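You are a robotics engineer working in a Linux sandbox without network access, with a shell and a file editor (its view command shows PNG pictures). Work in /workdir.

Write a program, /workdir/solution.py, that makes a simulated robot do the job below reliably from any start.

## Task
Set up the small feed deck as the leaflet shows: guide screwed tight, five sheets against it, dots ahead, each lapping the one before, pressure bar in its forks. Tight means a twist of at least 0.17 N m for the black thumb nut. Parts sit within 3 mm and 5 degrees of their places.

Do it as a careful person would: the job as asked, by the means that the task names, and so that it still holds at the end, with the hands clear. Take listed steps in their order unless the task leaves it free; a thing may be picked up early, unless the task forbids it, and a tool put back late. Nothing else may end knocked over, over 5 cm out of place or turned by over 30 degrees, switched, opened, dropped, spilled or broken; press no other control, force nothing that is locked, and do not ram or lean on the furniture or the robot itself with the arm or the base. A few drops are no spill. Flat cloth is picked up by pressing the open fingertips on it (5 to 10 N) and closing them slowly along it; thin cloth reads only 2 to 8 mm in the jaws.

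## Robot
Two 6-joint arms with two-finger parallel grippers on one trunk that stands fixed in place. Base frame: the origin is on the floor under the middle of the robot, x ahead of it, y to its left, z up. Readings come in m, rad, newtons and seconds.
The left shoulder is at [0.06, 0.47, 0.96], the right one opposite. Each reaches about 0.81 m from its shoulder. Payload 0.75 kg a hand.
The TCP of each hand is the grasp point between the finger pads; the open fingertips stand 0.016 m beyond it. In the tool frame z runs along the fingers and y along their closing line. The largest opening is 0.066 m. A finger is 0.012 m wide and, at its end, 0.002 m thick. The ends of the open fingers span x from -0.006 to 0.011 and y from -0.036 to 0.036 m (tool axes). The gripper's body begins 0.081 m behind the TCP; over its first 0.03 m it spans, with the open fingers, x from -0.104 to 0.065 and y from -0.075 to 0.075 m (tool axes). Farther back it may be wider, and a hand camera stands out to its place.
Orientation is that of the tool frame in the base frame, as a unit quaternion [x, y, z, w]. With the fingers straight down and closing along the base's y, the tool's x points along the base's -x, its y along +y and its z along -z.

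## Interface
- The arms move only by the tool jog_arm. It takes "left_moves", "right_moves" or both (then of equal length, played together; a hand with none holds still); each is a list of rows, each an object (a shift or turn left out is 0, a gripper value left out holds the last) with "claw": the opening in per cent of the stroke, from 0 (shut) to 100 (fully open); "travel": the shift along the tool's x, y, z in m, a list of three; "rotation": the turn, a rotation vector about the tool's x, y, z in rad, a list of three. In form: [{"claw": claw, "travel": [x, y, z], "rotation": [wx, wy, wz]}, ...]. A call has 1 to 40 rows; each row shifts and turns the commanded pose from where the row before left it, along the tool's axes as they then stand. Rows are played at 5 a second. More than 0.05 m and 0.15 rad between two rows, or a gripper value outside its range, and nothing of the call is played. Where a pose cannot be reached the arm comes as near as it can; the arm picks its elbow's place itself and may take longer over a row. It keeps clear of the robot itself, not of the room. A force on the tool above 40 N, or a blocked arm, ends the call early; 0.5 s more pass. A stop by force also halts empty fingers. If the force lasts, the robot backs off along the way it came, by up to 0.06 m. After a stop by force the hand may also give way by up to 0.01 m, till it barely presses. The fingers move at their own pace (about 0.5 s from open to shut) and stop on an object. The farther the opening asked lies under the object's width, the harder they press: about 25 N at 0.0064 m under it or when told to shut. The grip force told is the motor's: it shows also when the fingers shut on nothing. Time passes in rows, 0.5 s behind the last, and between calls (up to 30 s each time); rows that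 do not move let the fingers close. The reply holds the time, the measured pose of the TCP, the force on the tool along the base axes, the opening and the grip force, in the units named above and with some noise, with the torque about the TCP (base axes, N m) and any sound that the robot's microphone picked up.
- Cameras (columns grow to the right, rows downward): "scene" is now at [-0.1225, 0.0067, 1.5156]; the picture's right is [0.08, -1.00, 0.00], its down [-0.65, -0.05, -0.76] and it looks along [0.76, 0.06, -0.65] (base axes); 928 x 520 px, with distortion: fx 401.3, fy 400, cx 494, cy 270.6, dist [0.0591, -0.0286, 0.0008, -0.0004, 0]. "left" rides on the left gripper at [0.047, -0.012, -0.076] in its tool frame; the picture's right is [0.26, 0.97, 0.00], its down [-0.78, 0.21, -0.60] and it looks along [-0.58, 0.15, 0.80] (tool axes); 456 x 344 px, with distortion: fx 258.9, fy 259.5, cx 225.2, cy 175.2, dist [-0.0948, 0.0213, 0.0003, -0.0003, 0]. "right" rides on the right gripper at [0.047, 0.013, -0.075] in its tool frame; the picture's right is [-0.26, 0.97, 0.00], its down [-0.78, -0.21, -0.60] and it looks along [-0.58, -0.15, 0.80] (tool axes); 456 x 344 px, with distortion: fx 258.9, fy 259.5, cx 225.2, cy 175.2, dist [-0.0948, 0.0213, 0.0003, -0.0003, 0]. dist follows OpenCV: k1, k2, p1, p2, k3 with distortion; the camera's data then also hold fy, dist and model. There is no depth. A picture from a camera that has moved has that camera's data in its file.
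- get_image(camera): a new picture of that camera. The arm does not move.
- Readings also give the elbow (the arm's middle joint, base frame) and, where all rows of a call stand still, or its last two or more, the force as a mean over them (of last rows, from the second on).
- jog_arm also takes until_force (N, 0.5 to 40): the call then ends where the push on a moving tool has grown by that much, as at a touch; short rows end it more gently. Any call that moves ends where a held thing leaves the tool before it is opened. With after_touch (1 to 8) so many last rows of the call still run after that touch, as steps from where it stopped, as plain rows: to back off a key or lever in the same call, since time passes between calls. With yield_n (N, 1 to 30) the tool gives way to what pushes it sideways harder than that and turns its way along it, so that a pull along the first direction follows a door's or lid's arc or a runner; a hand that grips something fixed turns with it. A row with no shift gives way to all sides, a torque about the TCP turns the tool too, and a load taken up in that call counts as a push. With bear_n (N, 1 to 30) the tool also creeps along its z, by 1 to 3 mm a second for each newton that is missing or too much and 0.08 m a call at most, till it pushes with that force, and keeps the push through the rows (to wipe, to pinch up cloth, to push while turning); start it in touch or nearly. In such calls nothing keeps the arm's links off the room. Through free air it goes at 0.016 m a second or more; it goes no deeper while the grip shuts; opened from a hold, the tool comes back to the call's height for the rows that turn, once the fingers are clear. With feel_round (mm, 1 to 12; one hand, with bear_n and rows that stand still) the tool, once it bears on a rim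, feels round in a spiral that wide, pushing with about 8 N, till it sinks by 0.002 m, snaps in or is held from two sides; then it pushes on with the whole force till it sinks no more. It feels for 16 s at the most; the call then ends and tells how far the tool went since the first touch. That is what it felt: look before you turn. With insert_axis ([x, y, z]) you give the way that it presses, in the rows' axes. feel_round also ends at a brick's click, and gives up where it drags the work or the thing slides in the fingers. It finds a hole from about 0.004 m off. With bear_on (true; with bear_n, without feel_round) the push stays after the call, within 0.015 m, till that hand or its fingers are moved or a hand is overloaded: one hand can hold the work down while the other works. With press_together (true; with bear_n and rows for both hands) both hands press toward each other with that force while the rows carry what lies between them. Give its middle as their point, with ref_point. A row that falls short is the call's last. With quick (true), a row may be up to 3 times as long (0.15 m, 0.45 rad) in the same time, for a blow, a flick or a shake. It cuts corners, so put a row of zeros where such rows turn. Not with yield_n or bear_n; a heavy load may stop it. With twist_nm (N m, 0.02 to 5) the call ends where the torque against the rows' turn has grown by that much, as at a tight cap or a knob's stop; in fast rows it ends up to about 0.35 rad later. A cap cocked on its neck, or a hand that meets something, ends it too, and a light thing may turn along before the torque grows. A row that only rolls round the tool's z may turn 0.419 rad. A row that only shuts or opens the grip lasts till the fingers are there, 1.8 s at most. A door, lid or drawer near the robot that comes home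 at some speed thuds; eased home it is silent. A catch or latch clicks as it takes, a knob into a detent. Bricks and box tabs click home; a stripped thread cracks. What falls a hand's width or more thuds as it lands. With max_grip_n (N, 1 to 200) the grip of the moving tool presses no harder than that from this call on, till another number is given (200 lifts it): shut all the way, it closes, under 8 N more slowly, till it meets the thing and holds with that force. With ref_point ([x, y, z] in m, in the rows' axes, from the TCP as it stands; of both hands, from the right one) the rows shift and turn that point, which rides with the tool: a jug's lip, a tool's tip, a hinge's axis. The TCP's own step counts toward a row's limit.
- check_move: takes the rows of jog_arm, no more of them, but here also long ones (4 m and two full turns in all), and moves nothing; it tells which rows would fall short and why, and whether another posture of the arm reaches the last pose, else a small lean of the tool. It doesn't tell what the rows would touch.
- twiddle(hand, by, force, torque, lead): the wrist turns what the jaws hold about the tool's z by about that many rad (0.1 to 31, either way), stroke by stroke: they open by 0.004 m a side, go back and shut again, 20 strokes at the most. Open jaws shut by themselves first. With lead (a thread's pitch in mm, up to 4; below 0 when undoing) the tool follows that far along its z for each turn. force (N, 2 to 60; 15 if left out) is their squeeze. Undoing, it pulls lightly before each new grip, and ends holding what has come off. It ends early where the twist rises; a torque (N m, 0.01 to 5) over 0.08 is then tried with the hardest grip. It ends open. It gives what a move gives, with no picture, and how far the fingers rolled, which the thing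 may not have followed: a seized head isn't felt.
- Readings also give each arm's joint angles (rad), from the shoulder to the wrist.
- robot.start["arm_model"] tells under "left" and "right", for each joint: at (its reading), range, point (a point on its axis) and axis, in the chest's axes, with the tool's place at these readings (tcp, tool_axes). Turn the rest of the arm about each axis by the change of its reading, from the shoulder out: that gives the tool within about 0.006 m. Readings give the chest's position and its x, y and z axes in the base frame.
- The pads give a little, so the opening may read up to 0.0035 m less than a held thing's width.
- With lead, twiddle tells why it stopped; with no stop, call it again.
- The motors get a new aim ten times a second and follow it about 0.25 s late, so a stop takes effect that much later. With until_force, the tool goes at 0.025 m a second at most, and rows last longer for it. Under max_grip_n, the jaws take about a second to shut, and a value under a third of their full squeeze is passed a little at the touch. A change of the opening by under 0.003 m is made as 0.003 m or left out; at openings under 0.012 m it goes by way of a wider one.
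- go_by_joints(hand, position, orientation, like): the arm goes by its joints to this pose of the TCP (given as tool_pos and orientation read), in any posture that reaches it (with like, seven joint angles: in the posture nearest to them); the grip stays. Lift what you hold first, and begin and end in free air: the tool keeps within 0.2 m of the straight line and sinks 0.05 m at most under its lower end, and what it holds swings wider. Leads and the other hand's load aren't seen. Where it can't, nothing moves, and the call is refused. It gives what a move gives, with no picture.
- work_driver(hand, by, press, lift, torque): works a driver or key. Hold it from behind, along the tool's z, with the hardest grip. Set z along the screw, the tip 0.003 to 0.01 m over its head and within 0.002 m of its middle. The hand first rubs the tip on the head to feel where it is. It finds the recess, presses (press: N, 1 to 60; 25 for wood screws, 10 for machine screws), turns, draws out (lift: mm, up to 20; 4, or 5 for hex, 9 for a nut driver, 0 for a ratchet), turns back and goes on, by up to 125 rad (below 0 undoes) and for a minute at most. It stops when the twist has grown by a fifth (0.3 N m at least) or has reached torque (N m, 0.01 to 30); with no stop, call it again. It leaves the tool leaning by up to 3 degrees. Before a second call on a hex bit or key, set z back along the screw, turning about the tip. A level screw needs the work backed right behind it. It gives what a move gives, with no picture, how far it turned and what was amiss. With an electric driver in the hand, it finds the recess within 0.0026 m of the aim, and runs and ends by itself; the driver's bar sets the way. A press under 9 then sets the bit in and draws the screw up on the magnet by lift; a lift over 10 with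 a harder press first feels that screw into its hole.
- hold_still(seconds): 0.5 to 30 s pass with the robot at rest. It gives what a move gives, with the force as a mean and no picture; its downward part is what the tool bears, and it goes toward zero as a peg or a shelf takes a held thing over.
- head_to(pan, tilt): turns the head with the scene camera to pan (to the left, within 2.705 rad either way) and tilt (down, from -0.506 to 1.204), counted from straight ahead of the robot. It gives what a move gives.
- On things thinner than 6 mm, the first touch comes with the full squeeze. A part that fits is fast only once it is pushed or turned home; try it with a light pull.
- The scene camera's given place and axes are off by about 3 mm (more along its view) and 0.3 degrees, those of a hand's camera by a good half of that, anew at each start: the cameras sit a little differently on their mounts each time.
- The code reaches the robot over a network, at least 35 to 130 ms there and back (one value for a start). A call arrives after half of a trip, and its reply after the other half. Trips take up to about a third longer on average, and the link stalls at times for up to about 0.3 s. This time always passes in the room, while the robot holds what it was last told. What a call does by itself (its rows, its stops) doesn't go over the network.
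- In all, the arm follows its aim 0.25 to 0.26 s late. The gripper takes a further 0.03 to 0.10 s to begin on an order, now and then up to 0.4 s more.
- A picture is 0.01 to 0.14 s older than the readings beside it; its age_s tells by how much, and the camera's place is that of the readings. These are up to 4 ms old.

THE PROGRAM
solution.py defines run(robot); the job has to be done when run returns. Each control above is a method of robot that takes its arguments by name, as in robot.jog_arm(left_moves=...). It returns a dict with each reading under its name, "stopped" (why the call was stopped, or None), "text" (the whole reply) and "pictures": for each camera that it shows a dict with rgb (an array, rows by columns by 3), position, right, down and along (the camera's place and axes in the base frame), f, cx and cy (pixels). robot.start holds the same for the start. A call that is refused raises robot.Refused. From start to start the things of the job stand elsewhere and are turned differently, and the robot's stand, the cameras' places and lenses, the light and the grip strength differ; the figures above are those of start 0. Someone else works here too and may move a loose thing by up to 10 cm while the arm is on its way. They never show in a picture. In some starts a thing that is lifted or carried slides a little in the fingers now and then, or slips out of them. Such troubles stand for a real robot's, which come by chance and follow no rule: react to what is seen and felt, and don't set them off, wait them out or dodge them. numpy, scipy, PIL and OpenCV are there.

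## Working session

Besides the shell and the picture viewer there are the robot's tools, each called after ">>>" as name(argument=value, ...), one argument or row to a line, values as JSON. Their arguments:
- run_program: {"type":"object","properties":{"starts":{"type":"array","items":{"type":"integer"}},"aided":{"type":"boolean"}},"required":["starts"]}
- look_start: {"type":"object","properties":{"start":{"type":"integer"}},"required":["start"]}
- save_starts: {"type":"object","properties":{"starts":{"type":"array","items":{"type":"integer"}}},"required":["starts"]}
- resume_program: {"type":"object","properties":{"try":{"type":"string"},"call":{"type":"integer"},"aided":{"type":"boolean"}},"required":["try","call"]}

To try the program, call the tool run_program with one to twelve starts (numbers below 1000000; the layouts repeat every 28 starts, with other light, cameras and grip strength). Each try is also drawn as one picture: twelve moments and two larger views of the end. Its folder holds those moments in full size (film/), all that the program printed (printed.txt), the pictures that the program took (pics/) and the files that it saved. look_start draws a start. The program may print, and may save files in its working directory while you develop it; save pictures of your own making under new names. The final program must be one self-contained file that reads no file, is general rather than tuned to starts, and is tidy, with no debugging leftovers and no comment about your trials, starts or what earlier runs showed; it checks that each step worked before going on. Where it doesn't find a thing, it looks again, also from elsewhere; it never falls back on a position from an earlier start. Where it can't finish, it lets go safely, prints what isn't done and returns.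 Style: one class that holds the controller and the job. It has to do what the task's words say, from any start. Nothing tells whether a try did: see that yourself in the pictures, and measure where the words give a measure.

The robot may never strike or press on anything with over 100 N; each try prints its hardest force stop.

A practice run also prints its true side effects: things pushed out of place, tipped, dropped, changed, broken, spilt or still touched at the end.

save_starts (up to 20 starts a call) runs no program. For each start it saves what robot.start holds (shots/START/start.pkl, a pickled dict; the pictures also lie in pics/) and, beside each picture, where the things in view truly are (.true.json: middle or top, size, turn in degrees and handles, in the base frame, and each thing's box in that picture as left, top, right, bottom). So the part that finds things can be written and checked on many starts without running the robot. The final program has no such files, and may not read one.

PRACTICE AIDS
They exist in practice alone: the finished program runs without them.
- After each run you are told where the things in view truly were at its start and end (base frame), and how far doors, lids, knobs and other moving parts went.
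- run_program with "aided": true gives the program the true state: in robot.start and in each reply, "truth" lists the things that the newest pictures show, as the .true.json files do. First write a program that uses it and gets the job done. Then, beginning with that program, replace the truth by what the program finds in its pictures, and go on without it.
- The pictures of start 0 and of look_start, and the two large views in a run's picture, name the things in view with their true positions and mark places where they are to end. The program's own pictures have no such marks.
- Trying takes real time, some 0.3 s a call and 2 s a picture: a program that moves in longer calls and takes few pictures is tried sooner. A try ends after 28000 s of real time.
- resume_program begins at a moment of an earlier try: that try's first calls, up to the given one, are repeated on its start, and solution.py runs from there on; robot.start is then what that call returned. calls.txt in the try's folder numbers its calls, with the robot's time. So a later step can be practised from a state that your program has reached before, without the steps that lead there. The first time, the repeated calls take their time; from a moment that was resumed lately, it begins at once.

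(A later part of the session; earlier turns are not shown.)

```bash
cd /workdir && cat job1.py
```

```text
# ---------------------------------------------------------------- what the readings miss

# The error of an arm: its joints' offsets, a shift and turn of its base, a shift of the tool,
# and a shift and turn that hold only near the present posture.
ERROR_SIZES = np.array([0.012, 0.015, 0.015, 0.05, 0.05, 0.05] + [0.007] * 3 + [0.005] * 3 + [0.001] * 3
                       + [0.0007] * 3 + [0.003] * 3)


def error_slopes(pose):
    """How the errors other than the joints' shift and turn the tool."""
    eye, zero = np.eye(3), np.zeros((3, 3))
    lever = np.cross(eye, pose[:3, 3] - [0.45, 0, 0.78]).T
    return np.block([[eye, lever, pose[:3, :3], eye, zero], [zero, eye, zero, zero, eye]])


def true_of(arm, read):
    pose, _ = forward(arm.side, joints_for(arm.side, read) + arm.error[:6])
    return nudged(pose, error_slopes(pose) @ arm.error[6:], pose[:3, 3])


def as_mounted(arm, pose):
    return nudged(pose, -error_slopes(pose) @ arm.error[6:], pose[:3, 3])


def joints_to(arm, target):
    """The joint readings at which the tool truly stands at the target, or as near as it reaches."""
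    return joints_for(arm.side, drawn_in(arm.side, as_mounted(arm, target), WRIST_REACH + 0.005)) - arm.error[:6]


def strain(arm, tool):
    """The cost of a pose for an arm, which grows toward the end of its reach and near the robot's own plate."""
    if np.linalg.norm(wrist_of(arm.side, tool)) > WRIST_REACH + 0.04:
        return np.inf
    pose = as_mounted(arm, tool)
    reach, joints = np.linalg.norm(wrist_of(arm.side, pose)), joints_for(arm.side, pose) - arm.error[:6]
    if reach > WRIST_REACH or np.any(joints < JOINT_LOW) or np.any(joints > JOINT_HIGH):
        return np.inf
    room = distances([ARM_PLATE], carry(forward(arm.side, joints)[0], OPEN_HAND)).min() if tool[0, 3] < 0.33 else 1
    return (max(reach - 0.565, 0) / 0.025) ** 2 + max(abs(joints[5]) - 2, 0) + (max(0.022 - room, 0) / 0.005) ** 2


class FeedDeckJob:
    """Controls both arms and sets up the feed deck."""

    def __init__(self, robot):
        self.robot = robot
        self.arms = [self.new_arm('left', -1), self.new_arm('right', 1)]
        self.deck = None
        self.parts, self.stands = [], []
        self.setbacks = 0
        self.chance = np.random.default_rng(0)

    def new_arm(self, name, side):
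        start = self.robot.start
        read = self.reading(start, name)
        mount = inverse(read) @ make_view(start['pictures'][name]).pose
        return SimpleNamespace(name=name, side=side, read=read, aim=read, tool=read, given_mount=mount, mount=mount,
                               width=start[name + '_gripper_width'], angles=start[name + '_joint angles'],
                               parked=False, aim_known=False, held=None, grip=None, grip_width=None, origin=None,
                               lead=np.zeros(6), error=np.zeros(len(ERROR_SIZES)), doubt=np.diag(ERROR_SIZES ** 2))

    # ------------------------------------------------------------ readings

    @staticmethod
    def reading(reply, name):
        return frame(reply[name + '_tool_pos'], Rotation.from_quat(reply[name + '_orientation']).as_matrix())

    def note(self, arm, read):
        """Takes in a new reading of the tool's pose; what was known only of the old posture fades."""
        step = gap(arm.read, read)
        fade = np.ones(len(ERROR_SIZES))
        fade[-6:] = np.exp(-(np.linalg.norm(step[:3]) + 0.2 * np.linalg.norm(step[3:])) / 0.2)
        arm.error = arm.error * fade
        arm.doubt = arm.doubt * np.outer(fade, fade) + np.diag((1 - fade ** 2) * ERROR_SIZES ** 2)
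        arm.read, arm.tool = read, true_of(arm, read)
        if arm.held:
            arm.held.pose = arm.tool @ inverse(arm.grip)

    def take_in(self, arm, reply):
        self.note(arm, self.reading(reply, arm.name))
        arm.width, arm.angles = reply[arm.name + '_gripper_width'], reply[arm.name + '_joint angles']
        return reply

    @staticmethod
    def holds(arm, kind):
        return max(kind.width - 0.0045, 0.0008) < arm.width < kind.width + 0.004

    # ------------------------------------------------------------ moving

    def play(self, arm, aims, **options):
        """Takes the commanded pose through these poses; a number among them is an opening."""
        rows = []
        for aim in aims:
            if np.isscalar(aim):
                rows.append({'claw': float(np.clip(100 * aim / FULL_OPENING, 0, 100))})
                continue
            for pose in between(arm.aim, aim, 0.049, 0.148):
                step = inverse(arm.aim) @ pose
                rows.append({'travel': step[:3, 3].tolist(), 'rotation': turn_of(step).tolist()})
                arm.aim = pose
        for first in range(0, len(rows), 40):
            reply = self.take_in(arm, self.robot.jog_arm(**{arm.name + '_moves': rows[first:first + 40]}, **options))
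            if reply['stopped']:
                self.forget_aim(arm)
                break
            if 'out of reach' in reply['text']:
                arm.aim, arm.aim_known = forward(arm.side, joints_for(arm.side, arm.read) + arm.lead)[0], False
        if arm.held and not self.holds(arm, arm.held.kind):
            part, arm.held = arm.held, None
            part.lost = True
            raise RuntimeError('the %s slipped out of the fingers' % part.kind.name)
        return reply

    @staticmethod
    def forget_aim(arm):
        """After a stop the commanded pose is about where the tool is, and known only roughly."""
        arm.aim, arm.lead, arm.aim_known = arm.read, np.zeros(6), False

    def renew_aim(self, arm):
        """Sets the commanded pose anew. Needs free air."""
        aim = forward(arm.side, joints_for(arm.side, arm.read) + SAG)[0]
        try:
            self.take_in(arm, self.robot.go_by_joints(
                hand=arm.name, position=aim[:3, 3].tolist(), like=list(arm.angles),
                orientation=Rotation.from_matrix(aim[:3, :3]).as_quat().tolist()))
        except self.robot.Refused:
            return
        arm.aim, arm.lead, arm.aim_known = aim, SAG, True

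    def steer(self, arm, path, **options):
        """Goes through joint readings, leading each joint by the play that its friction gives it."""
        arm.parked = False
        start = joints = joints_for(arm.side, arm.read)
        way, aims = np.zeros(6), []
        for wanted in path:
            if not np.isscalar(wanted):
                moving = np.abs(wanted - joints) * JOINT_LEVER > 0.3 * MM
                way, joints = np.where(moving, np.sign(wanted - joints), way), np.where(moving, wanted, joints)
                wanted = forward(arm.side, wanted + arm.lead + way * JOINT_PLAY)[0]
            aims.append(wanted)
        return self.play(arm, aims, **options), start, way

    def glide(self, arm, path, **options):
        """Steers through free air, and learns where the middle of each joint's play now lies."""
        reply, start, way = self.steer(arm, path, **options)
        if reply['stopped']:
            raise RuntimeError('the %s arm was stopped: %s' % (arm.name, reply['stopped']))
        miss = gap(arm.read, arm.aim)
        if np.linalg.norm(miss[:3]) > 0.06 or np.linalg.norm(miss[3:]) > 0.25:
            self.forget_aim(arm)
            raise RuntimeError('the %s arm did not follow' % arm.name)
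        joints = joints_for(arm.side, arm.read)
        off = joints_for(arm.side, arm.aim) - joints - arm.lead
        slid = np.clip(way * (joints - start) / JOINT_PLAY - 0.2, 0, 0.8)
        arm.lead = arm.lead + np.where(np.abs(off) > JOINT_PLAY, 0.8 * (off - np.sign(off) * JOINT_PLAY),
                                       slid * (off - way * JOINT_PLAY))
        return reply

    def follow(self, arm, poses, **options):
        return self.glide(arm, [pose if np.isscalar(pose) else joints_to(arm, pose) for pose in poses], **options)

    def go(self, arm, target, pace=0.035, **options):
        return self.follow(arm, between(arm.tool, target, pace), **options)

    def correction(self, arm, target, weights):
        """Joint readings that mend the tool's error with little movement of the stiffest joints."""
        joints = joints_for(arm.side, arm.read)
        slopes = forward(arm.side, joints)[1] * weights[:, None]
        miss, cost = gap(arm.tool, target) * weights, (8 * JOINT_PLAY * JOINT_LEVER) ** 2
        step = np.linalg.solve(slopes.T @ slopes + np.diag(cost), slopes.T @ miss)
        cost = np.where(np.abs(step) * JOINT_LEVER > 0.4 * MM, cost, 1e3)
        return joints + np.linalg.solve(slopes.T @ slopes + np.diag(cost), slopes.T @ miss)

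    def settle(self, arm, target, level=0.7, height=1.0, yaw=1.0, tries=8):
        """Corrects the tool's pose till it is within these limits (mm and degrees); level may be a pair for x and y."""
        weights = 0.7 * MM / np.r_[np.r_[level * np.ones(2), height] * MM, np.radians([1.2, 1.2, yaw])]
        for attempt in range(tries + 1):
            miss = gap(arm.tool, target) * weights / (0.7 * MM)
            if max(np.hypot(*miss[:2]), abs(miss[2]), np.hypot(*miss[3:5]), abs(miss[5])) < 1 + 0.06 * attempt:
                return True
            if attempt < tries:
                self.glide(arm, [self.correction(arm, target, weights)])
        return False

    def reach(self, arm, target, *limits):
        """Settles the tool at a target that it has to get to."""
        lead = arm.lead
        if not self.settle(arm, target, *limits, tries=10) and np.linalg.norm(gap(arm.tool, target)[:3]) > 3 * MM:
            arm.lead = lead
            self.steer(arm, [joints_for(arm.side, arm.read)])
            raise RuntimeError('the %s hand does not get where it should' % arm.name)

    def stir(self, arm, radius, twist, turns=3):
        """Circles the tool level from the wrist, out to a radius and back, while it twists to and fro."""
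        joints = joints_for(arm.side, arm.read)
        slopes = forward(arm.side, joints)[1][[0, 1, 5], 3:]
        shares = np.linspace(0, 1, 9 * turns + 1)[1:]
        reach, angles = radius * np.abs(np.sin(np.pi * shares)) ** 0.7, 2 * np.pi * turns * shares
        steps = np.c_[reach * np.cos(angles), reach * np.sin(angles), twist * np.sin(1.67 * angles)]
        steps[-1] = 0
        self.steer(arm, [joints + np.r_[0, 0, 0, np.linalg.solve(slopes, step)] for step in steps])

    def travel(self, arm, target):
        """Goes up, across and down to a pose, with the other arm out of the way."""
        for other in self.arms:
            if other is not arm and not other.parked:
                self.park(other)
        self.cross(arm, target)

    def route(self, arm, target, height):
        """The poses of a way up, across at this height or above, and down."""
        stops = [shifted(pose, UP * max(self.ground() + height - pose[2, 3], 0)) for pose in (arm.tool, target)]
        first, last = (np.r_[pose[:3, 3], joints_to(arm, pose)] for pose in stops)
        stops[1:1] = [frame(stop[:3], forward(arm.side, stop[3:])[0][:3, :3])
                      for stop in np.linspace(first, last, int(np.abs(last - first)[[3, 8]].sum() / 1.7) + 2)[1:-1]]
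        across = [pose for start, end in zip(stops, stops[1:]) for pose in between(start, end, 0.03)]
        return between(arm.tool, stops[0], 0.025), [stops[0]] + across, between(stops[-1], target, 0.025)

    def cross(self, arm, target):
        """Goes up, across and down to a pose; what the hand holds is carried no higher than it must be."""
        step, heights, points = gap(arm.tool, target), [0.125], hand_points(arm.width)[0]
        if np.linalg.norm(step[:2]) < 0.015 and np.linalg.norm(step[3:]) < 0.15:
            heights = [0.0]
        elif arm.held:
            heights = np.arange(0.06, 0.17, 0.012)
            points = np.vstack([points, carry(inverse(arm.grip), outline_of(arm.held.solids, 15 * MM))])
        for height in heights:
            up, across, down = self.route(arm, target, height)
            if all(distances(self.obstacles(arm.held), carry(pose, points)).min() > 0.032 for pose in across):
                break
        if not arm.aim_known:
            self.follow(arm, up)
            self.renew_aim(arm)
            up = []
        self.follow(arm, up + across + down)

    def park(self, arm):
        self.cross(arm, frame([0.3, -0.52 * arm.side, 1.08], DOWN))
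        arm.parked = True

    def ground(self):
        return TABLE_HEIGHT if self.deck is None else self.deck[2, 3]

    # ------------------------------------------------------------ looking

    def look(self, arm):
        """A picture from the hand's camera, with the pose that this camera truly has."""
        view = make_view(self.robot.get_image(camera=arm.name)['pictures'][arm.name])
        self.note(arm, view.pose @ inverse(arm.given_mount))
        view.pose = arm.tool @ arm.mount
        hide_fingers(view, arm.mount, arm.width)
        return view

    def bodies(self, but=None):
        """The board, the stands of the sheets, and the parts whose places are known."""
        parts = [(part.solids, part.pose) for part in self.parts if part is not but and not part.lost]
        return [(BOARD, self.deck)] + self.stands + parts

    def scenery(self):
        return [(LEAFLET[0], self.deck @ LEAFLET[1]), ARM_PLATE]

    def obstacles(self, but=None):
        if self.deck is None:
            return []
        return [(DECK, self.deck)] + self.scenery() + self.bodies(but)

    def locate_hand(self, arm, view):
        """Corrects the arm's errors by how the deck lies in a picture of its camera.

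        Where the deck does not show, it has been moved or is covered; every other attempt assumes the second.
        """
        pivot, others = arm.tool[:3, 3], self.scenery() + self.bodies()
        deck = [(DECK, self.deck)] + [(part.solids, part.pose) for part in self.parts if part.landmark]
        slopes = np.c_[forward(arm.side, joints_for(arm.side, arm.tool))[1], error_slopes(arm.tool)]
        spread = slopes @ arm.doubt @ slopes.T
        angle = max(np.sqrt(np.trace(spread[3:, 3:])), np.sqrt(np.trace(spread[:3, :3])) / 0.3)
        step, reaches = np.zeros(6), (7, 4, 2.5, 2)
        if angle > 0.015:
            aim = search_aim(view, deck, others, min(3 * angle, 0.15))
            step, reaches = np.r_[np.cross(aim, pivot - view.pose[:3, 3]), aim], (12, 10, 8, 6, 4, 2.5, 2)
        fit = fit_edges(view, deck, others, pivot, spread, reaches, step=step, along=True)
        if fit.share < 0.33 and len(fit.good) > 150 and angle <= 0.015 and self.setbacks % 2 == 0:
            raise RuntimeError('the deck is not where it should be')
        if fit.share < 0.58 or fit.count < 30:
            return False
        gain = arm.doubt @ slopes.T @ np.linalg.inv(spread)
        wanted, before = inverse(nudged(np.eye(4), fit.step, pivot)) @ arm.tool, arm.error
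        for _ in range(3):
            arm.error = before + gain @ (gap(true_of(arm, arm.read), wanted) + slopes @ (arm.error - before))
        arm.doubt = arm.doubt - gain @ (spread - fit.spread) @ gain.T
        self.note(arm, arm.read)
        view.pose = arm.tool @ arm.mount
        return True

    def viewpoint(self, arm, point, height, swing=0.0, pitch=0.0, roll=0.0):
        """A pose with the tool this high over the board from which the hand's camera sees a point."""
        way = point - shoulder_of(arm.side)
        axes = tool_axes(np.arctan2(way[1], way[0]) + swing, pitch, roll)
        along, offset = axes @ arm.mount[:3, 2], axes @ arm.mount[:3, 3]
        eye = point + along * (self.ground() + height + offset[2] - point[2]) / along[2]
        pose = drawn_in(arm.side, frame(eye - offset, axes), WRIST_REACH - 0.01)
        return shifted(pose, UP * max(PLATE_TOP + 0.05 - pose[2, 3], 0) * (pose[0, 3] < PLATE_FRONT + 0.13))

    def observe(self, point, height=0.125, swing=0.0):
        """A picture of a point from the nearer hand; the one that is out already counts as a little nearer."""
        arm = min(self.arms, key=lambda arm: np.linalg.norm(point - shoulder_of(arm.side)) + 0.1 * arm.parked)
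        poses = [self.viewpoint(arm, point, height, swing + more) for more in (0, 0.5, -0.5, 1.0, -1.0)]
        beside = point[None] - [0.035, 0, 0.01]
        self.travel(arm, min(poses, key=lambda pose: screened([ARM_PLATE], (pose @ arm.mount)[:3, 3], beside)[0]))
        view = self.look(arm)
        self.locate_hand(arm, view)
        return view

    def calibrate(self, arm):
        """Learns where the camera sits on the hand, and how the arm's readings err, from views of the deck."""
        shots, mounts = [], [arm.given_mount]
        middle = carry(self.deck, [0.01, 0, BED * MM])
        for height, swing, pitch, roll in ((0.2, 0, 0, 0), (0.14, 0.5, 0.3, 0), (0.16, -0.5, -0.1, 0.15), (0.14, 0, 0.2, -0.25)):
            self.travel(arm, self.viewpoint(arm, middle, height, swing * arm.side, pitch, roll * arm.side))
            self.take_in(arm, self.robot.hold_still(seconds=0.5))
            shots.append(make_view(self.robot.get_image(camera=arm.name)['pictures'][arm.name]))
            mounts.append(inverse(arm.read) @ shots[-1].pose)
        arm.given_mount = nudged(mounts[0], np.mean([gap(mounts[0], mount) for mount in mounts], 0), mounts[0][:3, 3])
        arm.mount = mount_from_fingers(shots, arm.given_mount)
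        seen = 0
        for view in shots:
            self.note(arm, view.pose @ inverse(arm.given_mount))
            view.pose = arm.tool @ arm.mount
            hide_fingers(view, arm.mount, arm.width)
            seen += self.locate_hand(arm, view)
        return seen >= 3

    def overview(self, pan=0.0, tilt=0.95):
        """A picture from the head with both arms out of the way."""
        for arm in self.arms:
            if not arm.parked:
                self.park(arm)
        self.robot.head_to(pan=pan, tilt=tilt)
        return make_view(self.robot.get_image(camera='scene')['pictures']['scene'])

    def deck_in(self, view):
        """The pose of the deck in a picture from the head, or None. Once it is known, its height stays."""
        known, best = [] if self.deck is None else [self.deck], (0, None)
        found = search_level(view, DECK, frame([0.48, 0, self.ground()]), [], (0.2, 0.3), np.radians([0, -5, 5, -10, 10]), width=2.0)
        for pose in known + likeliest(found, 3):
            fit = fit_edges(view, [(DECK, pose)], [(BOARD, pose)] + self.parts_on_deck(pose), pose[:3, 3],
                            spread_of(20, 0.1 if known else 15, 0.2, 4), (5, 4, 3, 2, 2), 6 * MM, along=True)
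            if fit.share > 0.45 and fit.count > 1.05 * best[0]:
                pose = nudged(pose, fit.step, pose[:3, 3])
                best = fit.count, frame(pose[:3, 3], about('z', yaw_of(pose)))
        return best[1]

    def on_deck(self, part):
        """Whether a part lies on the deck, or was last seen there."""
        return (part.pose is not None and part.pose[2, 3] > self.ground() + 0.03
                and distances([(DECK_BLOCK, self.deck)], part.pose[None, :3, 3])[0] < 0.05)

    def parts_on_deck(self, deck):
        return [(part.solids, deck @ inverse(self.deck) @ part.pose) for part in filter(self.on_deck, self.parts) if not part.lost]

    def find_deck(self):
        """Finds the deck from the head, if need be with the head turned; what lies on a shifted deck goes along."""
        for pan, tilt in ((0.0, 0.95), (0.2, 0.85), (-0.2, 1.05)):
            view = self.overview(pan, tilt)
            deck = self.deck_in(view)
            if deck is None:
                continue
            if self.deck is None:
                self.deck = deck
            elif np.linalg.norm(gap(self.deck, deck)[:2]) > 5 * MM or abs(gap(self.deck, deck)[5]) > 0.02:
                deck[2, 3] = self.ground()
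                for part in list(filter(self.on_deck, self.parts)):
                    part.pose = deck @ inverse(self.deck) @ part.pose
                self.deck = deck
                for arm in self.arms:
                    arm.doubt = arm.doubt + np.diag(ERROR_SIZES ** 2 * (np.arange(len(ERROR_SIZES)) >= 6))
            return view
        raise RuntimeError('the deck was not found')
```

```bash
cd /workdir && cat job2.py
```

```text
    # ------------------------------------------------------------ finding the parts

    def shown_edges(self, part, view):
        """Points on those edges of the deck and the other parts that a picture truly shows."""
        edges = expected_edges(view, [(DECK, self.deck)] + self.bodies(part)[1:], [(BOARD, self.deck)], 2 * MM)
        if len(edges.points) == 0:
            return edges.points
        offsets, sureness = find_edges(view, edges, 2)
        return edges.points[(sureness > 0.5) & (np.abs(offsets) < 1.2)]

    def fit_part(self, part, view, pose, spread, reaches, shown=np.zeros((0, 3))):
        """The pose near a given one at which a part fits a picture best, and how well.

        It must not stand steeply, its ends must show too, and the shown edges of other things must not lie behind it.
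        """
        fit = fit_edges(view, [(part.solids, pose)], self.obstacles(part), pose[:3, 3], spread, reaches, 2 * MM)
        pose = nudged(pose, fit.step, pose[:3, 3])
        found = SimpleNamespace(pose=without_roll(pose) if part.kind is KINDS.bar else pose, share=0.0, score=0.0)
        if fit.count >= 20 and found.pose[2, 2] > 0.9:
            crosswise = fit.good[np.abs(fit.edges.tangents @ pose[:3, 0]) < 0.7]
            behind = max(screened([(part.solids, found.pose)], view.pose[:3, 3], shown).sum() - 0.15 * len(fit.good), 0)
            found.share = min(fit.count / (len(fit.good) + behind), (crosswise.sum() + 6) / (len(crosswise) + 6) + 0.2)
            found.score = fit.count - 0.3 * (len(fit.good) - fit.count) - behind
        return found

    def let_down(self, part, pose):
        """How a part would lie on the things under it at the place and heading of a pose."""
        axes, below = about('z', yaw_of(pose)), [(DECK, self.deck)] + self.bodies(part)
        underside, weight = underside_of(part.solids), outline_of(part.solids, 5 * MM).mean(0)
        for _ in range(2):
            offsets = underside @ axes.T
            tops = tops_under(below, np.r_[pose[:2, 3], self.ground()] + offsets)
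            height, *slopes = linprog([1, *(axes @ weight)[:2]], -np.c_[np.ones(len(offsets)), offsets[:, :2]],
                                      offsets[:, 2] - tops, bounds=[(None, None), (-0.6, 0.6), (-0.6, 0.6)]).x
            axes = turn(np.arctan([slopes[1], -slopes[0], 0])) @ axes
            if np.hypot(*slopes) < 0.15:
                break
        return frame([*pose[:2, 3], height], axes)

    def resting(self, part, pose, view):
        """How a part that a picture shows at this pose would lie on the things under it."""
        sight = pose[:3, 3] - view.pose[:3, 3]
        for _ in range(2):
            rest = self.let_down(part, pose)
            pose = frame(pose[:3, 3] + sight * (rest[2, 3] - pose[2, 3]) / sight[2], rest[:3, :3])
        return pose

    def spot(self, part, view, guesses, least):
        """Takes the pose of a part from the best of some guesses, the first by preference, if a picture bears it out.

        Poses that look much the same are tried too; of these, one that is like the last known pose counts for more.
        """
        mates = [other.pose[:3, 3] for other in self.parts if other is not part and other.kind is part.kind and not other.lost]
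        guesses = [guess for guess in guesses if all(np.linalg.norm(guess[:3, 3] - mate) > 8 * MM for mate in mates)]
        if not guesses:
            return False
        near, shown = is_near(view, guesses[0]), self.shown_edges(part, view)
        usual = spread_of(4, 0.5, 0.3, 1) if part.kind.round else spread_of(4, 2, 2 if near else 0.7, 3)

        def fit_from(pose):
            spread = usual if is_level(pose) else spread_of(4, 2, 5, 3)
            return self.fit_part(part, view, pose, spread, (7, 5, 3, 2, 2) if near else (3, 2.5, 2, 2), shown)

        def worth(fit):
            step = np.ones(6) if part.pose is None else gap(part.pose, fit.pose)
            return fit.score * (1 + 0.08 * (abs(step[5]) < 1) + 0.08 * (np.linalg.norm(step[:2]) < 0.025))

        fits = [fit_from(guess) for guess in guesses]
        best = max(fits, key=lambda fit: (fit.share >= least, fit.score * (1.05 if fit is fits[0] else 1)))
        for _ in range(3 if part.kind.twins and part.solids is part.kind.solids else 0):
            twin = max((fit_from(best.pose @ twin) for twin in part.kind.twins), key=worth)
            if worth(twin) <= worth(best) or twin.share < part.kind.shows + CLEARLY:
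                break
            best = twin
        rest = self.resting(part, best.pose, view)
        if abs(rest[2, 3] - best.pose[2, 3]) < 4 * MM:
            rested = self.fit_part(part, view, rest, spread_of(3, 0.3, 0.3, 2), (4, 3, 2, 2), shown)
            best = rested if rested.share > best.share - 0.05 else best
        if best.share >= least:
            part.pose, part.lost = best.pose, False
        return best.share >= least

    def recognise(self, part, view):
        """Whether a picture from a hand shows a part about where it is thought to lie; notes where exactly."""
        found = search_level(view, part.solids, part.pose, self.obstacles(part), (0.015, 0.015),
                             np.radians([0] if part.kind.round else (0, -3, 3)))
        part.lost = not self.spot(part, view, [part.pose] + likeliest(found, 1), part.kind.shows)
        return not part.lost

    def scan(self, part, view, middle, span, yaws):
        """Guesses for a part that lies on the bare board within a span of a point, turned by one of these degrees."""
        pose = self.deck @ part.kind.lying
        pose[:2, 3] = middle[:2]
        taken = [(DECK_BLOCK, self.deck)] + self.scenery() + self.bodies(part)[1:] + part.decoys
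        yaws = np.radians([0] if part.kind.round else yaws)
        return likeliest(search_level(view, part.solids, pose, [(BOARD, self.deck)], span, yaws, taken), 4)

    def toss(self, part, view, last, level, yaw):
        """Guesses for a part that fell about this far (m and rad) from a pose, whatever it came to lie on."""
        found = []
        for x, y, angle in self.chance.normal(size=(150 if part.kind.round else 500, 3)) * (level, level, yaw):
            pose = self.let_down(part, nudged(last, np.r_[x, y, 0, 0, 0, angle], last[:3, 3]))
            found += search_level(view, part.solids, pose, self.obstacles(part), (0.01, 0.01), [0],
                                  self.scenery() + part.decoys, 4.5 if is_near(view, last) else 1.5)
        return likeliest(found, 6)

    def outlooks(self, part):
        """Pictures that may show a lost part, each with guesses for it: first round where it last was, then all over."""
        head, last, turns = self.overview(), part.pose, np.arange(-44, 45, 4)
        if last is not None:
            point, turns = np.r_[last[:2, 3], self.ground() + 0.02], turns + np.degrees(yaw_of(inverse(self.deck) @ last))
            known = [last, part.goal]
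            yield head, known + self.scan(part, head, point, (0.12, 0.12), turns)
            yield head, self.toss(part, head, last, 0.03, 0.2)
            view = self.observe(point, 0.16)
            yield view, known + self.scan(part, view, point, (0.12, 0.12), turns) + self.toss(part, view, last, 0.03, 0.2)
            yield head, self.toss(part, head, last, 0.07, 0.6)
        yield head, self.scan(part, head, self.deck[:3, 3], WHOLE_BOARD, (0, -4, 4))
        for point in [carry(self.deck, [x, y, 0]) for y in (-0.24, 0.24, -0.36) for x in (-0.09, 0.1)]:
            view = self.observe(point, 0.16)
            yield view, self.scan(part, view, point, (0.12, 0.12), turns)
        yield head, self.scan(part, head, self.deck[:3, 3], WHOLE_BOARD, np.arange(-88, 89, 5))

    def search(self, part):
        """Looks for a lost part from the head and from the hands, and makes sure of it from near.

        One that turns out not to have moved is elusive: the hand over it cannot be relied on to see it.
        """
        part.solids, part.decoys, last = part.kind.solids, [], part.pose
        for view, guesses in self.outlooks(part):
            if self.spot(part, view, guesses + [self.resting(part, guess, view) for guess in guesses], part.kind.shows + 0.08):
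                seen, part.lost = part.pose, True
                for swing in (0, 0.5):
                    part.pose = last
                    view = self.observe(seen[:3, 3], swing=swing)
                    part.pose = seen
                    if self.recognise(part, view):
                        part.elusive = last is not None and np.linalg.norm(gap(last, part.pose)[:3]) < 5 * MM
                        return
                part.pose = last
                part.decoys.append((NUT, shifted(seen, -7 * MM * UP)))
        raise RuntimeError('the %s was not found' % part.kind.name)

    def survey(self):
        """Finds the deck and what parts the head can see, and calibrates both hands."""
        self.deck, self.parts, self.stands = None, [], []
        view = self.find_deck()
        for kind, count in ((KINDS.sheet, 5), (KINDS.bar, 1), (KINDS.guide, 1), (KINDS.nut, 2)):
            for _ in range(count):
                part = SimpleNamespace(kind=kind, solids=kind.solids, pose=None, home=None, goal=None, task=None,
                                       lost=True, elusive=False, placed=False, landmark=False, turns=0.0,
                                       decoys=[], bad_grips=[], drags=[])
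                self.parts.append(part)
                self.spot(part, view, self.scan(part, view, self.deck[:3, 3], WHOLE_BOARD, (0, -4, 4)), kind.shows + CLEARLY)
        self.stands = [(STAND, frame([*part.pose[:2, 3], self.ground()], self.deck[:3, :3]))
                       for part in self.parts if part.kind is KINDS.sheet and not part.lost]
        for arm in self.arms:
            if not self.calibrate(arm):
                raise RuntimeError('the %s hand could not see the deck' % arm.name)

    def lies_at(self, part, place):
        """Looks, from up to three sides, whether a part that is thought to be near a place lies within its limits.

        One that was seen there before, or has been tried often, is given a little more room.
        """
        miss = gap(place, part.pose)
        if np.linalg.norm(miss[:3]) > 0.013 or np.linalg.norm(miss[3:5 if part.kind.round else 6]) > 0.2:
            return False
        misses, excess, room = [], np.inf, min(1 + 0.2 * part.placed + 0.06 * self.setbacks, 1.35)
        part.solids, part.pose = part.kind.fitted, place
        for swing in (0, 0.5, -0.5):
            part.lost = False
            if self.recognise(part, self.observe(part.pose[:3, 3], swing=swing)):
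                misses.append(gap(place, part.pose))
                part.pose = nudged(place, np.mean(misses, 0), place[:3, 3])
                excess = misfit(part.kind, part.pose, place) / room
                if excess < 1 or excess > 2.5 or len(misses) > 1:
                    break
        part.lost, part.placed = not misses, excess < 1
        part.solids = part.kind.fitted if part.placed else part.kind.solids
        if part.lost:
            raise RuntimeError('the %s is not to be seen at its place' % part.kind.name)
        return part.placed

    def confirm(self, part, place):
        part.pose = place
        if not self.lies_at(part, place):
            raise RuntimeError('the %s does not lie at its place' % part.kind.name)

    # ------------------------------------------------------------ planning

    def clear(self, tool, opening, part, pose):
        """Whether the hand keeps off all things, with the part at this pose."""
        points, margins = hand_points(opening)
        itself = [] if any(arm.held is part for arm in self.arms) else [(part.solids, pose)]
        return bool(np.all(distances(self.obstacles(part) + itself, carry(tool, points)) > margins))

    def cheapest(self, arm, part, grip, poses, opening):
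        """Of some poses of a part, each with its cost, the best at which an arm can hold it by a grip."""
        priced = [(cost + strain(arm, pose @ grip), pose) for cost, pose in poses]
        for cost, pose in sorted(priced, key=lambda pair: pair[0]):
            if cost < np.inf and self.clear(pose @ grip, opening, part, pose):
                return cost, pose
        return np.inf, None

    def plan_move(self, part, pose, place):
        """The best arm and grip that take a part from a pose to a place."""
        kind, best = part.kind, SimpleNamespace(cost=np.inf)
        starts, ends = [(cost, pose @ way) for cost, way in kind.ways], [(cost, place @ way) for cost, way in kind.releases]
        for cost, grip in sorted(kind.grips, key=lambda pair: pair[0]):
            cost += sum(2.0 for bad in part.bad_grips if np.linalg.norm(gap(bad, grip)[:3]) < 5 * MM)
            for arm in self.arms:
                first, start = self.cheapest(arm, part, grip, starts, kind.opening) if cost < best.cost else (np.inf, None)
                if cost + first < best.cost:
                    second, end = self.cheapest(arm, part, grip, ends, kind.release)
                    if cost + first + second < best.cost:
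                        best = SimpleNamespace(cost=cost + first + second, arm=arm, grip=grip, start=start, end=end,
                                               place=place, staged=False)
        return best

    def plan(self, part, place):
        """The first move on a part's way to its place: straight there, or to a stage where it is gripped anew."""
        best = self.plan_move(part, part.pose, place)
        if part.kind is KINDS.guide and not is_level(part.pose):
            best.cost += 3 * STAGING_COST
        for stage in [self.deck @ stage for stage in part.kind.stages]:
            outline = carry(stage, outline_of(part.solids, 10 * MM))
            if best.cost > STAGING_COST and distances(self.bodies(part)[1:], outline).min() > 4 * MM:
                first = self.plan_move(part, part.pose, stage)
                first.cost += STAGING_COST
                first.cost += self.plan_move(part, stage, place).cost if first.cost < best.cost else 0
                if first.cost < best.cost:
                    best, first.staged = first, True
        return best

    def part_of(self, task):
        return next((part for part in self.parts if part.task == task), None)

    def part_for(self, task, kind, place):
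        """The part for a task, found if lost. Till one is on the deck, it is the spare one that is easiest to bring there."""
        part = self.part_of(task)
        if part and part.lost:
            self.search(part)
        if not (part and self.on_deck(part)):
            spare = [part for part in self.parts if part.kind is kind and part.task in (None, task)]
            chosen = min(spare, key=lambda part: 1e6 if part.lost else self.plan(part, place).cost) if spare[1:] else spare[0]
            for part in spare:
                part.task = task if part is chosen else None
        part = self.part_of(task)
        part.goal = place
        if part.lost:
            self.search(part)
        return part

    # ------------------------------------------------------------ picking up and putting down

    def set_opening(self, arm, opening, **options):
        return self.play(arm, [opening], **options)

    def grasp(self, arm, kind, press=0.0):
        """Shuts the fingers on a part, pressed down by so much; else the command is eased first, so that the hand stays."""
        if press > 0:
            self.steer(arm, [joints_to(arm, shifted(arm.tool, -press * UP))])
            self.set_opening(arm, kind.shut, max_grip_n=kind.force)
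        else:
            self.steer(arm, [joints_for(arm.side, arm.read), kind.shut], max_grip_n=kind.force)
        return self.holds(arm, kind)

    def vantage(self, tool, part):
        """A pose above a grip from which the hand's camera sees what it grips."""
        pose = shifted(tool, 0.05 * (UP - 0.8 * tool[:3, 2] * [1, 1, 0]))
        return pose if self.clear(shifted(pose, -0.01 * UP), FULL_OPENING, part, part.pose) else shifted(tool, 0.05 * UP)

    def let_go(self, arm, opening):
        """Opens the fingers, draws them up and opens them all the way."""
        arm.held = None
        self.set_opening(arm, opening)
        free = shifted(arm.tool, 0.02 * way_out(arm.tool))
        self.follow(arm, between(arm.tool, free, 0.007) + between(free, shifted(free, 0.03 * UP), 0.012) + [FULL_OPENING])

    def come_down(self, arm, part, grip, opening, watch=True):
        """Takes the empty hand, with this opening, down to its pose at a part; it watches that the part stays there."""
        for height, pace in ((18, 0.02), (3, 0.007)):
            above = shifted(part.pose @ grip, height * MM * way_out(part.pose @ grip))
            self.follow(arm, [opening] + between(arm.tool, above, pace))
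            if height > 10:
                self.settle(arm, above, 1.5, 3, 1.5, tries=4)
            if watch:
                spread = spread_of(1.5, 0.3 if part.kind.round else 1.5, 0.3, 0.7)
                found = self.fit_part(part, self.look(arm), part.pose, spread, (5, 3, 2, 2))
                if found.share > part.kind.shows - 0.1:
                    part.pose = found.pose
                elif not part.elusive:
                    part.lost = True
                    raise RuntimeError('the %s is no longer under the hand' % part.kind.name)
        self.reach(arm, part.pose @ grip, 1.0, 0.8, 1.0)

    def pick(self, part, plan):
        """Looks at a part from just above, grips it and lifts it; gives False where it lies too far off for the plan."""
        arm, kind, way = plan.arm, part.kind, inverse(part.pose) @ plan.start
        grip = way @ plan.grip
        self.travel(arm, self.vantage(part.pose @ grip, part))
        view = self.look(arm)
        self.locate_hand(arm, view)
        part.lost = not (self.recognise(part, view) or part.elusive)
        if part.lost:
            raise RuntimeError('the %s is not where it should be' % kind.name)
        if misfit(kind, part.pose @ way, plan.start) > 2.5:
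            return False
        part.bad_grips.append(plan.grip)
        self.come_down(arm, part, grip, kind.opening)
        spare = carry(inverse(part.pose) @ arm.tool, hand_points(kind.opening)[0])[:, 2].min()
        part.elusive = False
        if not self.grasp(arm, kind, spare + 1.2 * MM if kind is KINDS.sheet and spare > 0 else 0.0):
            part.lost = True
            raise RuntimeError('the %s was not between the fingers' % kind.name)
        part.bad_grips.pop()
        part.home = part.pose if part.home is None else part.home
        part.pose, part.placed = part.pose @ way, False
        arm.held, arm.grip, arm.origin = part, inverse(part.pose) @ arm.tool, (part.pose, arm.tool)
        self.go(arm, shifted(arm.tool, 0.025 * UP), 0.008)
        arm.grip_width = arm.width
        return True

    def check_hold(self, arm):
        """Finds where the held part now sits in the fingers, and where the hand truly is."""
        part, view = arm.held, self.look(arm)
        self.locate_hand(arm, view)
        axes, pivot = np.kron(np.eye(2), part.pose[:3, :3]), carry(arm.tool, PAD)
        play, slide = (axes @ np.diag((np.array(sizes) * np.repeat([MM, np.pi / 180], 3)) ** 2) @ axes.T
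                       for sizes in (part.kind.play, np.maximum(part.kind.play, (5, 0, 5, 0, 8, 0))))
        usual, slid = (fit_edges(view, [(part.solids, part.pose)], self.obstacles(part), pivot, spread, reaches, 2 * MM)
                       for spread, reaches in ((play, (6, 4, 3, 2, 2)), (slide, (22, 16, 12, 8, 5, 3, 2, 2))))
        fit = slid if slid.share > usual.share + 0.15 and slid.count > max(usual.count, 60) else usual
        if fit.count >= 15:
            part.pose = nudged(part.pose, fit.step, pivot)
            arm.grip = inverse(part.pose) @ arm.tool

    def allow_for_slide(self, plan):
        """Chooses anew how to put the held part down, if it no longer sits in the fingers as planned."""
        arm, part, slide = plan.arm, plan.arm.held, gap(plan.grip, plan.arm.grip)
        size = max(np.linalg.norm(slide[:3]) / MM, np.degrees(np.linalg.norm(slide[3:])))
        if size > 2:
            ends = [(cost, plan.place @ way) for cost, way in part.kind.releases]
            cost, end = self.cheapest(arm, part, arm.grip, ends, part.kind.release)
            if cost < np.inf:
                plan.end, plan.grip = end, arm.grip
                self.travel(arm, shifted(end @ arm.grip, 0.032 * UP))
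            elif size > 5:
                raise RuntimeError('the %s sits askew in the fingers' % part.kind.name)

    @staticmethod
    def pried(arm, limit):
        """Whether the fingers stand farther apart than after the grip, by over this limit (mm)."""
        return arm.width > arm.grip_width + limit * MM

    def lower(self, arm, place, heights, level=0.8, yaw=0.5, prying=0.7):
        """Takes the held part down through these heights (mm) over a place; tells whether nothing held it up.

        A part that is held up stops the hand, or pries the fingers apart by more than prying (mm).
        """
        lead = arm.lead
        for height in heights:
            target = shifted(place @ arm.grip, height * MM * UP)
            for limits in ((level, 1.0, yaw), (3, 3, 2)):
                self.settle(arm, target, *limits, tries=2)
                short = np.linalg.norm(np.minimum(gap(arm.tool, target)[:3], (1, 1, 0))) > 4.5 * MM
                if not short:
                    break
            if short or self.pried(arm, prying):
                arm.lead = lead
                self.steer(arm, [joints_for(arm.side, arm.read)])
                return False
        return True

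    def insert(self, arm, place, heights, *limits):
        if not self.lower(arm, place, heights, *limits):
            raise RuntimeError('the %s is held up on its way down' % arm.held.kind.name)

    def put_down(self, arm, pose):
        """Lowers the held part to a pose, or till it meets what is under it, and lets go."""
        part = arm.held
        self.lower(arm, pose, (18, 12, 7, 3, 0.5), 1.2, 1.0)
        self.let_go(arm, part.kind.release)

    def set_tips(self, part, poses):
        """Takes the shut fingertips to the best of some poses at a part, each with its cost; gives the arm, or None."""
        options = [(cost + strain(arm, pose), arm, pose) for cost, pose in poses for arm in self.arms
                   if self.clear(pose, 0.0, part, part.pose)]
        cost, arm, pose = min(options, key=lambda option: option[0], default=(np.inf, None, None))
        if cost == np.inf:
            return None, None
        self.travel(arm, self.vantage(pose, part))
        self.locate_hand(arm, self.look(arm))
        self.come_down(arm, part, inverse(part.pose) @ pose, 0.0, watch=False)
        return arm, pose

    def slides(self, part, start):
        """Poses to which a part can be slid without climbing or meeting another part, the nearer ones first."""
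        outline, others = outline_of(part.solids, 5 * MM), self.bodies(part)[1 + len(self.stands):]

        def room(pose):
            return min(distances(others, carry(pose, outline)).min(), 6 * MM)

        ways = [(start, about('z', heading) @ [5 * MM, 0, 0]) for heading in np.radians(range(0, 360, 45))]
        for count in range(1, 17):
            moves = [(pose, self.let_down(part, shifted(pose, step)), step) for pose, step in ways]
            ways = [(new, step) for old, new, step in moves if new[2, 3] < old[2, 3] + 2.5 * MM and room(new) > room(old) - MM]
            if count % 4 == 0:
                yield from (pose for pose, _ in ways)

    def drag_clear(self, part, place):
        """Drags a part that no hand can grip, under the shut fingertips, to where one can; never twice the same way."""
        start, end = self.let_down(part, part.pose), None
        for part.pose in self.slides(part, start):
            if all(np.linalg.norm(gap(part.pose, old)[:2]) > 0.012 for old in part.drags) and self.plan(part, place).cost < np.inf:
                end = part.pose
                break
        part.pose = start
        top = frame([*start[:2, 3], tops_under([(part.solids, start)], start[None, :3, 3])[0]])
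        arm = end is not None and self.set_tips(part, [(cost, top @ tip) for cost, tip in DRAG_TIPS])[0]
        if arm:
            way = gap(start, end)[:3] * [1, 1, 0]
            part.drags.append(end)
            self.play(arm, [arm.aim] * 8 + between(arm.aim, shifted(arm.aim, way + 0.014 * unit(way)), 0.003), bear_n=4)
            self.forget_aim(arm)
            self.let_go(arm, 0.0)
            part.pose = end

    def fetch(self, part, place):
        """Gets a part into the hand that can fit it, and holds it over its place."""
        for _ in range(5):
            plan = self.plan(part, place)
            if plan.cost == np.inf:
                self.drag_clear(part, place)
                part.lost = True
                raise RuntimeError('no hand can take the %s to its place' % part.kind.name)
            if not self.pick(part, plan):
                continue
            self.travel(plan.arm, shifted(plan.end @ plan.arm.grip, 0.032 * UP))
            self.check_hold(plan.arm)
            self.allow_for_slide(plan)
            if not plan.staged:
                return plan
            self.put_down(plan.arm, plan.end)
            part.pose = plan.place
        raise RuntimeError('the %s could not be passed on' % part.kind.name)
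```

```bash
cd /workdir && cat job3.py
```

```text
    # ------------------------------------------------------------ the guide

    def fit_guide(self):
        """Stirs the guide on the tops of the studs till both holes take them, and lowers it onto the bed."""
        place = self.deck @ GUIDE_PLACE
        guide = self.part_for('guide', KINDS.guide, place)
        if not self.lies_at(guide, place):
            arm = self.fetch(guide, place).arm
            aim = place @ pose_at((0, 0, 2, -2)[self.setbacks % 4], 0, 0)
            self.insert(arm, aim, (26, 23, 20.5, 18), 0.8, 0.4, 1.5)
            for height, radius in ((16, 2.0), (14.5, 3.0), (13, 3.5)):
                self.stir(arm, radius * MM, 0.012)
                self.insert(arm, aim, [height], 1.5, 0.8, 2.0)
            self.insert(arm, place, [10], 2.0, 1.0)
            if not self.lower(arm, place, (7, 4, 0.5), 2.0, 1.0) and self.pried(arm, 0.7):
                raise RuntimeError('the guide is jammed on the studs')
            self.let_go(arm, guide.kind.release)
            self.confirm(guide, place)
        guide.pose = place

    # ------------------------------------------------------------ the nuts

    def on_thread(self, stud, turns):
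        """The pose of a nut that has made so many turns on a stud."""
        return self.deck @ pose_at(*stud, BED + PLATE + max(THREAD - turns, 0))

    def set_nut(self, stud):
        """Puts a nut on the tip of a stud, where it drops onto the start of the thread."""
        top, start = self.deck @ pose_at(*stud, STUD_TOP), self.on_thread(stud, 0)
        nut = self.part_for(stud, KINDS.nut, start)
        nut.turns = 0.0
        if self.lies_at(nut, start):
            return
        plan = self.fetch(nut, top)
        arm = plan.arm

        def sunk():
            return (top[2, 3] - nut.pose[2, 3]) / MM

        for _ in range(4):
            self.go(arm, shifted(plan.end @ arm.grip, 0.012 * UP), 0.01)
            self.check_hold(arm)
            self.insert(arm, plan.end, (9, 6, 3), 0.6, 3)
            self.steer(arm, [joints_to(arm, shifted(arm.tool, -depth * MM * UP)) for depth in (3, 6, 9)])
            if sunk() < 4:
                down = (-UP @ arm.tool[:3, :3]).tolist()
                self.play(arm, [arm.aim] * 5, bear_n=5, feel_round=4, insert_axis=down)
                self.forget_aim(arm)
            if sunk() >= 4:
                break
        else:
            raise RuntimeError('the nut did not find its stud')
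        self.let_go(arm, nut.kind.release)
        self.confirm(nut, start)

    def plan_strokes(self, nut):
        """The arm and the grip that turn a nut farthest at a stroke, and the headings between which they do."""
        pace = np.radians(3)
        best, headings = SimpleNamespace(cost=np.inf), np.arange(-70, 71) * pace
        for arm in self.arms:
            outward = nut.pose[:3, 3] - shoulder_of(arm.side)
            middle = np.argmin(np.abs(headings - np.arctan2(outward[1], outward[0]) + yaw_of(nut.pose)))
            for pitch, floor in STROKE_GRIPS:
                grip, ends = grip_at(-2 if pitch == 0 else 0, 0, floor, 0, pitch), []
                for way in (1, -1):
                    count = 0
                    for heading in headings[middle::way][:42 if pitch == 0 else 23]:
                        tool = nut.pose @ frame(axes=about('z', heading)) @ grip
                        if strain(arm, tool) == np.inf or not self.clear(tool, nut.kind.release, nut, nut.pose):
                            break
                        count += 1
                    ends.append(headings[middle] + way * pace * (count - 1))
                cost = 230 / (ends[0] - ends[1]) + 2 * pitch + 20 * floor if ends[0] > ends[1] + 0.4 else np.inf
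                if cost < best.cost:
                    best = SimpleNamespace(cost=cost, arm=arm, grip=grip, first=ends[0], last=ends[1])
        return best

    def swing(self, nut, plan, heading):
        """The tool's poses on its way round a nut to a heading."""
        now = self.heading_on(nut, plan)
        return [nut.pose @ frame(axes=about('z', angle)) @ plan.grip
                for angle in np.linspace(now, heading, int(abs(heading - now) / 0.13) + 2)[1:]]

    @staticmethod
    def heading_on(nut, plan):
        middle = (plan.first + plan.last) / 2
        return middle + yaw_of(frame(axes=about('z', -middle)) @ inverse(nut.pose) @ plan.arm.tool @ inverse(plan.grip))

    def take_nut(self, nut, plan, heading):
        """Opens the fingers, swings them round a nut to a heading and grips it there."""
        for _ in range(3):
            poses = self.swing(nut, plan, heading)
            self.follow(plan.arm, [nut.kind.release] + poses)
            self.reach(plan.arm, poses[-1], 1.6, 1.6, 4)
            if self.grasp(plan.arm, nut.kind):
                return
        nut.lost = True
        raise RuntimeError('the nut was not between the fingers')

    def stroke(self, nut, plan, angle, **options):
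        """Turns the gripped nut clockwise by up to this angle; gives the twist at the end, or None after a stop."""
        start = self.heading_on(nut, plan)
        poses = self.swing(nut, plan, max(start - angle, plan.last))
        reply = self.steer(plan.arm, [joints_to(plan.arm, pose) for pose in poses], **options)[0]
        if reply['stopped'] and 'torque' not in reply['stopped']:
            raise RuntimeError('the turning of the nut was stopped: ' + reply['stopped'])
        nut.turns += (start - self.heading_on(nut, plan)) / (2 * np.pi)
        return None if reply['stopped'] else reply[plan.arm.name + '_wrist_torque'][2]

    def tighten(self, nut, plan):
        """Grips a snug nut anew and turns it on in small steps; gives the hardest twist that two readings agree on."""
        self.take_nut(nut, plan, min(max(self.heading_on(nut, plan), plan.last + 0.7), plan.first))
        twists = [0.0]
        for _ in range(8):
            twists = sorted(twists + [self.stroke(nut, plan, 0.06) or 0.0])[-2:]
            if twists[0] > AMPLE:
                break
        return np.mean(twists)

    def screw_nut(self, stud):
        """Runs a nut down stroke by stroke till it is snug, and then twists it tight."""
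        seat = self.on_thread(stud, THREAD)
        nut = self.part_for(stud, KINDS.nut, self.on_thread(stud, self.part_of(stud).turns))
        if np.linalg.norm(gap(nut.pose, seat)[:2]) > 8 * MM:
            self.set_nut(stud)
            nut = self.part_of(stud)
        nut.pose = seat
        plan = self.plan_strokes(nut)
        if plan.cost == np.inf:
            raise RuntimeError('no hand can turn the nut')
        nut.pose = self.on_thread(stud, min(nut.turns, THREAD - 1))
        arm, grip = plan.arm, frame(axes=about('z', plan.first)) @ plan.grip
        self.travel(arm, self.vantage(nut.pose @ grip, nut))
        self.locate_hand(arm, self.look(arm))
        self.come_down(arm, nut, grip, nut.kind.release, watch=False)
        friction, twist, limit = [0.08], 0.0, max(nut.turns + 0.7, THREAD + 1.7)
        while twist < TIGHT or nut.turns < THREAD - 1:
            if nut.turns > limit:
                raise RuntimeError('the nut does not come tight')
            nut.pose = self.on_thread(stud, min(nut.turns, THREAD - 1))
            idle = None
            if twist < SNUG:
                self.take_nut(nut, plan, plan.first)
                idle = self.stroke(nut, plan, 2 * np.pi, twist_nm=SNUG)
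            if idle is None or nut.turns > THREAD - 0.1:
                twist = self.tighten(nut, plan) - np.median(friction)
            elif nut.turns < THREAD - 1:
                friction.append(idle)
        self.let_go(arm, nut.kind.release)
        self.confirm(nut, seat)
        nut.pose, nut.landmark = seat, True

    # ------------------------------------------------------------ the sheets and the bar

    def sheet_place(self, number):
        """Against the guide, with the tail at a red mark and the front edge on the sheet before."""
        lap = np.degrees(np.arcsin(SHEET_THICKNESS / SHEET_STEP)) if number else 0.0
        return self.deck @ pose_at(TAILS[number] + SHEET_HALF_WIDTH, SHEET_Y, BELT, -90) @ raised_ways([0], [lap])[0][1]

    def push_sheet(self, sheet, place):
        """Pushes a sheet that lies a little short of its place ahead by its tail, with the shut fingertips."""
        short, aside = (inverse(self.deck)[:3, :3] @ gap(sheet.pose, place)[:3])[:2]
        if not 1.2 * MM < short < 0.012 or abs(aside) > 2.4 * MM or abs(gap(sheet.pose, place)[5]) > 0.06:
            return False
        level = frame([*sheet.pose[:2, 3], self.ground() + BELT * MM], about('z', yaw_of(sheet.pose)))
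        arm, start = self.set_tips(sheet, [(cost, level @ tip) for cost, tip in PUSH_TIPS])
        if not arm:
            return False
        for left in (2.5, 1.0, 0.0):
            end = shifted(start, (PUSH_GAP * MM + short - left * MM) * self.deck[:3, 0])
            self.settle(arm, end, (0.5, 2), 1.5, 2, tries=3)
        self.go(arm, start, 0.004)
        self.let_go(arm, 0.0)
        return True

    def lay_sheet(self, sheet, place):
        """Lowers a sheet beside the guide, moves it up to the wall and lets go."""
        plan = self.fetch(sheet, place)
        arm, aside = plan.arm, shifted(plan.end, -2 * MM * self.deck[:3, 1])
        self.insert(arm, aside, (20, 12, 6), 1.2, 0.8, 2)
        self.check_hold(arm)
        self.insert(arm, aside, [1.5], 1.0, 0.6, 2)
        self.reach(arm, shifted(plan.end, 0.7 * MM * self.deck[:3, 1]) @ arm.grip, (0.6, 1.0), 1.4, 0.6)
        self.let_go(arm, sheet.kind.release)

    def fit_bar(self, bar, place):
        """Lowers the pressure bar into both forks."""
        plan = self.fetch(bar, place)
        self.insert(plan.arm, plan.end, (26, 20), 0.8, 0.3)
        self.check_hold(plan.arm)
        self.insert(plan.arm, plan.end, (17, 14), 0.7, 0.3)
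        self.insert(plan.arm, plan.end, (10, 6, 3), 1.2, 0.5)
        self.settle(plan.arm, shifted(plan.end, MM * UP) @ plan.arm.grip, (1.5, 0.6), 1.5, 0.6, tries=5)
        self.let_go(plan.arm, bar.kind.release)

    def put_aside(self, part):
        """Takes a part off the deck, back to where it first lay or to a stage on the board."""
        if part.lost:
            self.search(part)
        places = [part.home] + [self.deck @ stage for stage in part.kind.stages if stage[2, 3] < BED * MM]
        place = min(places, key=lambda place: self.plan_move(part, part.pose, place).cost)
        plan = self.fetch(part, place)
        self.put_down(plan.arm, plan.end)
        part.pose = place

    def lay(self, layer):
        """Sees to it that a sheet, or on top of them the bar, lies at its place. What is in its way is taken off first."""
        kind, place = (KINDS.sheet, self.sheet_place(layer)) if layer < len(TAILS) else (KINDS.bar, self.deck @ BAR_PLACE)
        part = self.part_for(layer, kind, place)
        if self.lies_at(part, place):
            return
        for other in map(self.part_of, range(len(TAILS), layer, -1)):
            if other and self.on_deck(other):
                self.put_aside(other)
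        if kind is KINDS.bar:
            self.fit_bar(part, place)
        elif not self.push_sheet(part, place):
            self.lay_sheet(part, place)
        self.confirm(part, place)

    def stack(self, count, check=False):
        """Lays what is missing of so many layers; after a setback, or when asked to, it looks them all over again."""
        for layer in range(count):
            if not (self.part_of(layer) and self.part_of(layer).placed):
                self.lay(layer)
        for layer in range(count if check or self.setbacks else 0):
            self.lay(layer)

    # ------------------------------------------------------------ the whole job

    def free_hands(self):
        """Puts back what a hand still holds, draws the hands up and opens them."""
        for arm in self.arms:
            if arm.held:
                pose, tool = arm.origin
                self.go(arm, shifted(arm.tool, 0.03 * UP), 0.01)
                self.travel(arm, shifted(tool, 0.03 * UP))
                arm.grip = inverse(pose) @ tool
                self.put_down(arm, shifted(pose, 2 * MM * UP))
            elif arm.tool[2, 3] < self.ground() + 0.1:
                self.let_go(arm, min(arm.width + 0.016, FULL_OPENING))
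            elif arm.width < FULL_OPENING - 3 * MM:
                self.set_opening(arm, FULL_OPENING)

    def attempt(self, step, *arguments):
        """Tries a step till it works; after a setback it first frees the hands and looks at the deck anew."""
        reasons = []
        while len(reasons) < ATTEMPTS and all(reasons.count(reason) < REPEATS for reason in reasons):
            self.setbacks = len(reasons)
            try:
                if self.setbacks:
                    self.free_hands()
                    self.find_deck()
                step(*arguments)
                return True
            except (RuntimeError, self.robot.Refused) as setback:
                print('Setback: %s.' % setback)
                reasons.append(str(setback))
        return False

    def steps(self):
        steps = [('finding the deck and the parts', self.survey), ('the guide on its studs', self.fit_guide)]
        for name, stud in zip(('far', 'near'), STUDS):
            steps += [('the %s nut on its stud' % name, self.set_nut, stud), ('the %s nut tight' % name, self.screw_nut, stud)]
        layers = ['sheet %d' % (number + 1) for number in range(len(TAILS))] + ['the pressure bar in its forks']
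        steps += [(name, self.stack, number + 1) for number, name in enumerate(layers)]
        return steps + [('the last check of the sheets and the bar', self.stack, len(layers), True)]

    def withdraw(self):
        self.free_hands()
        for arm in self.arms:
            if not arm.parked:
                self.park(arm)

    def run(self):
        steps = self.steps()
        while steps and self.attempt(*steps[0][1:]):
            steps.pop(0)
        self.attempt(self.withdraw)
        print('Not done: %s.' % ', '.join(step[0] for step in steps) if steps else 'The feed deck is set up.')
```

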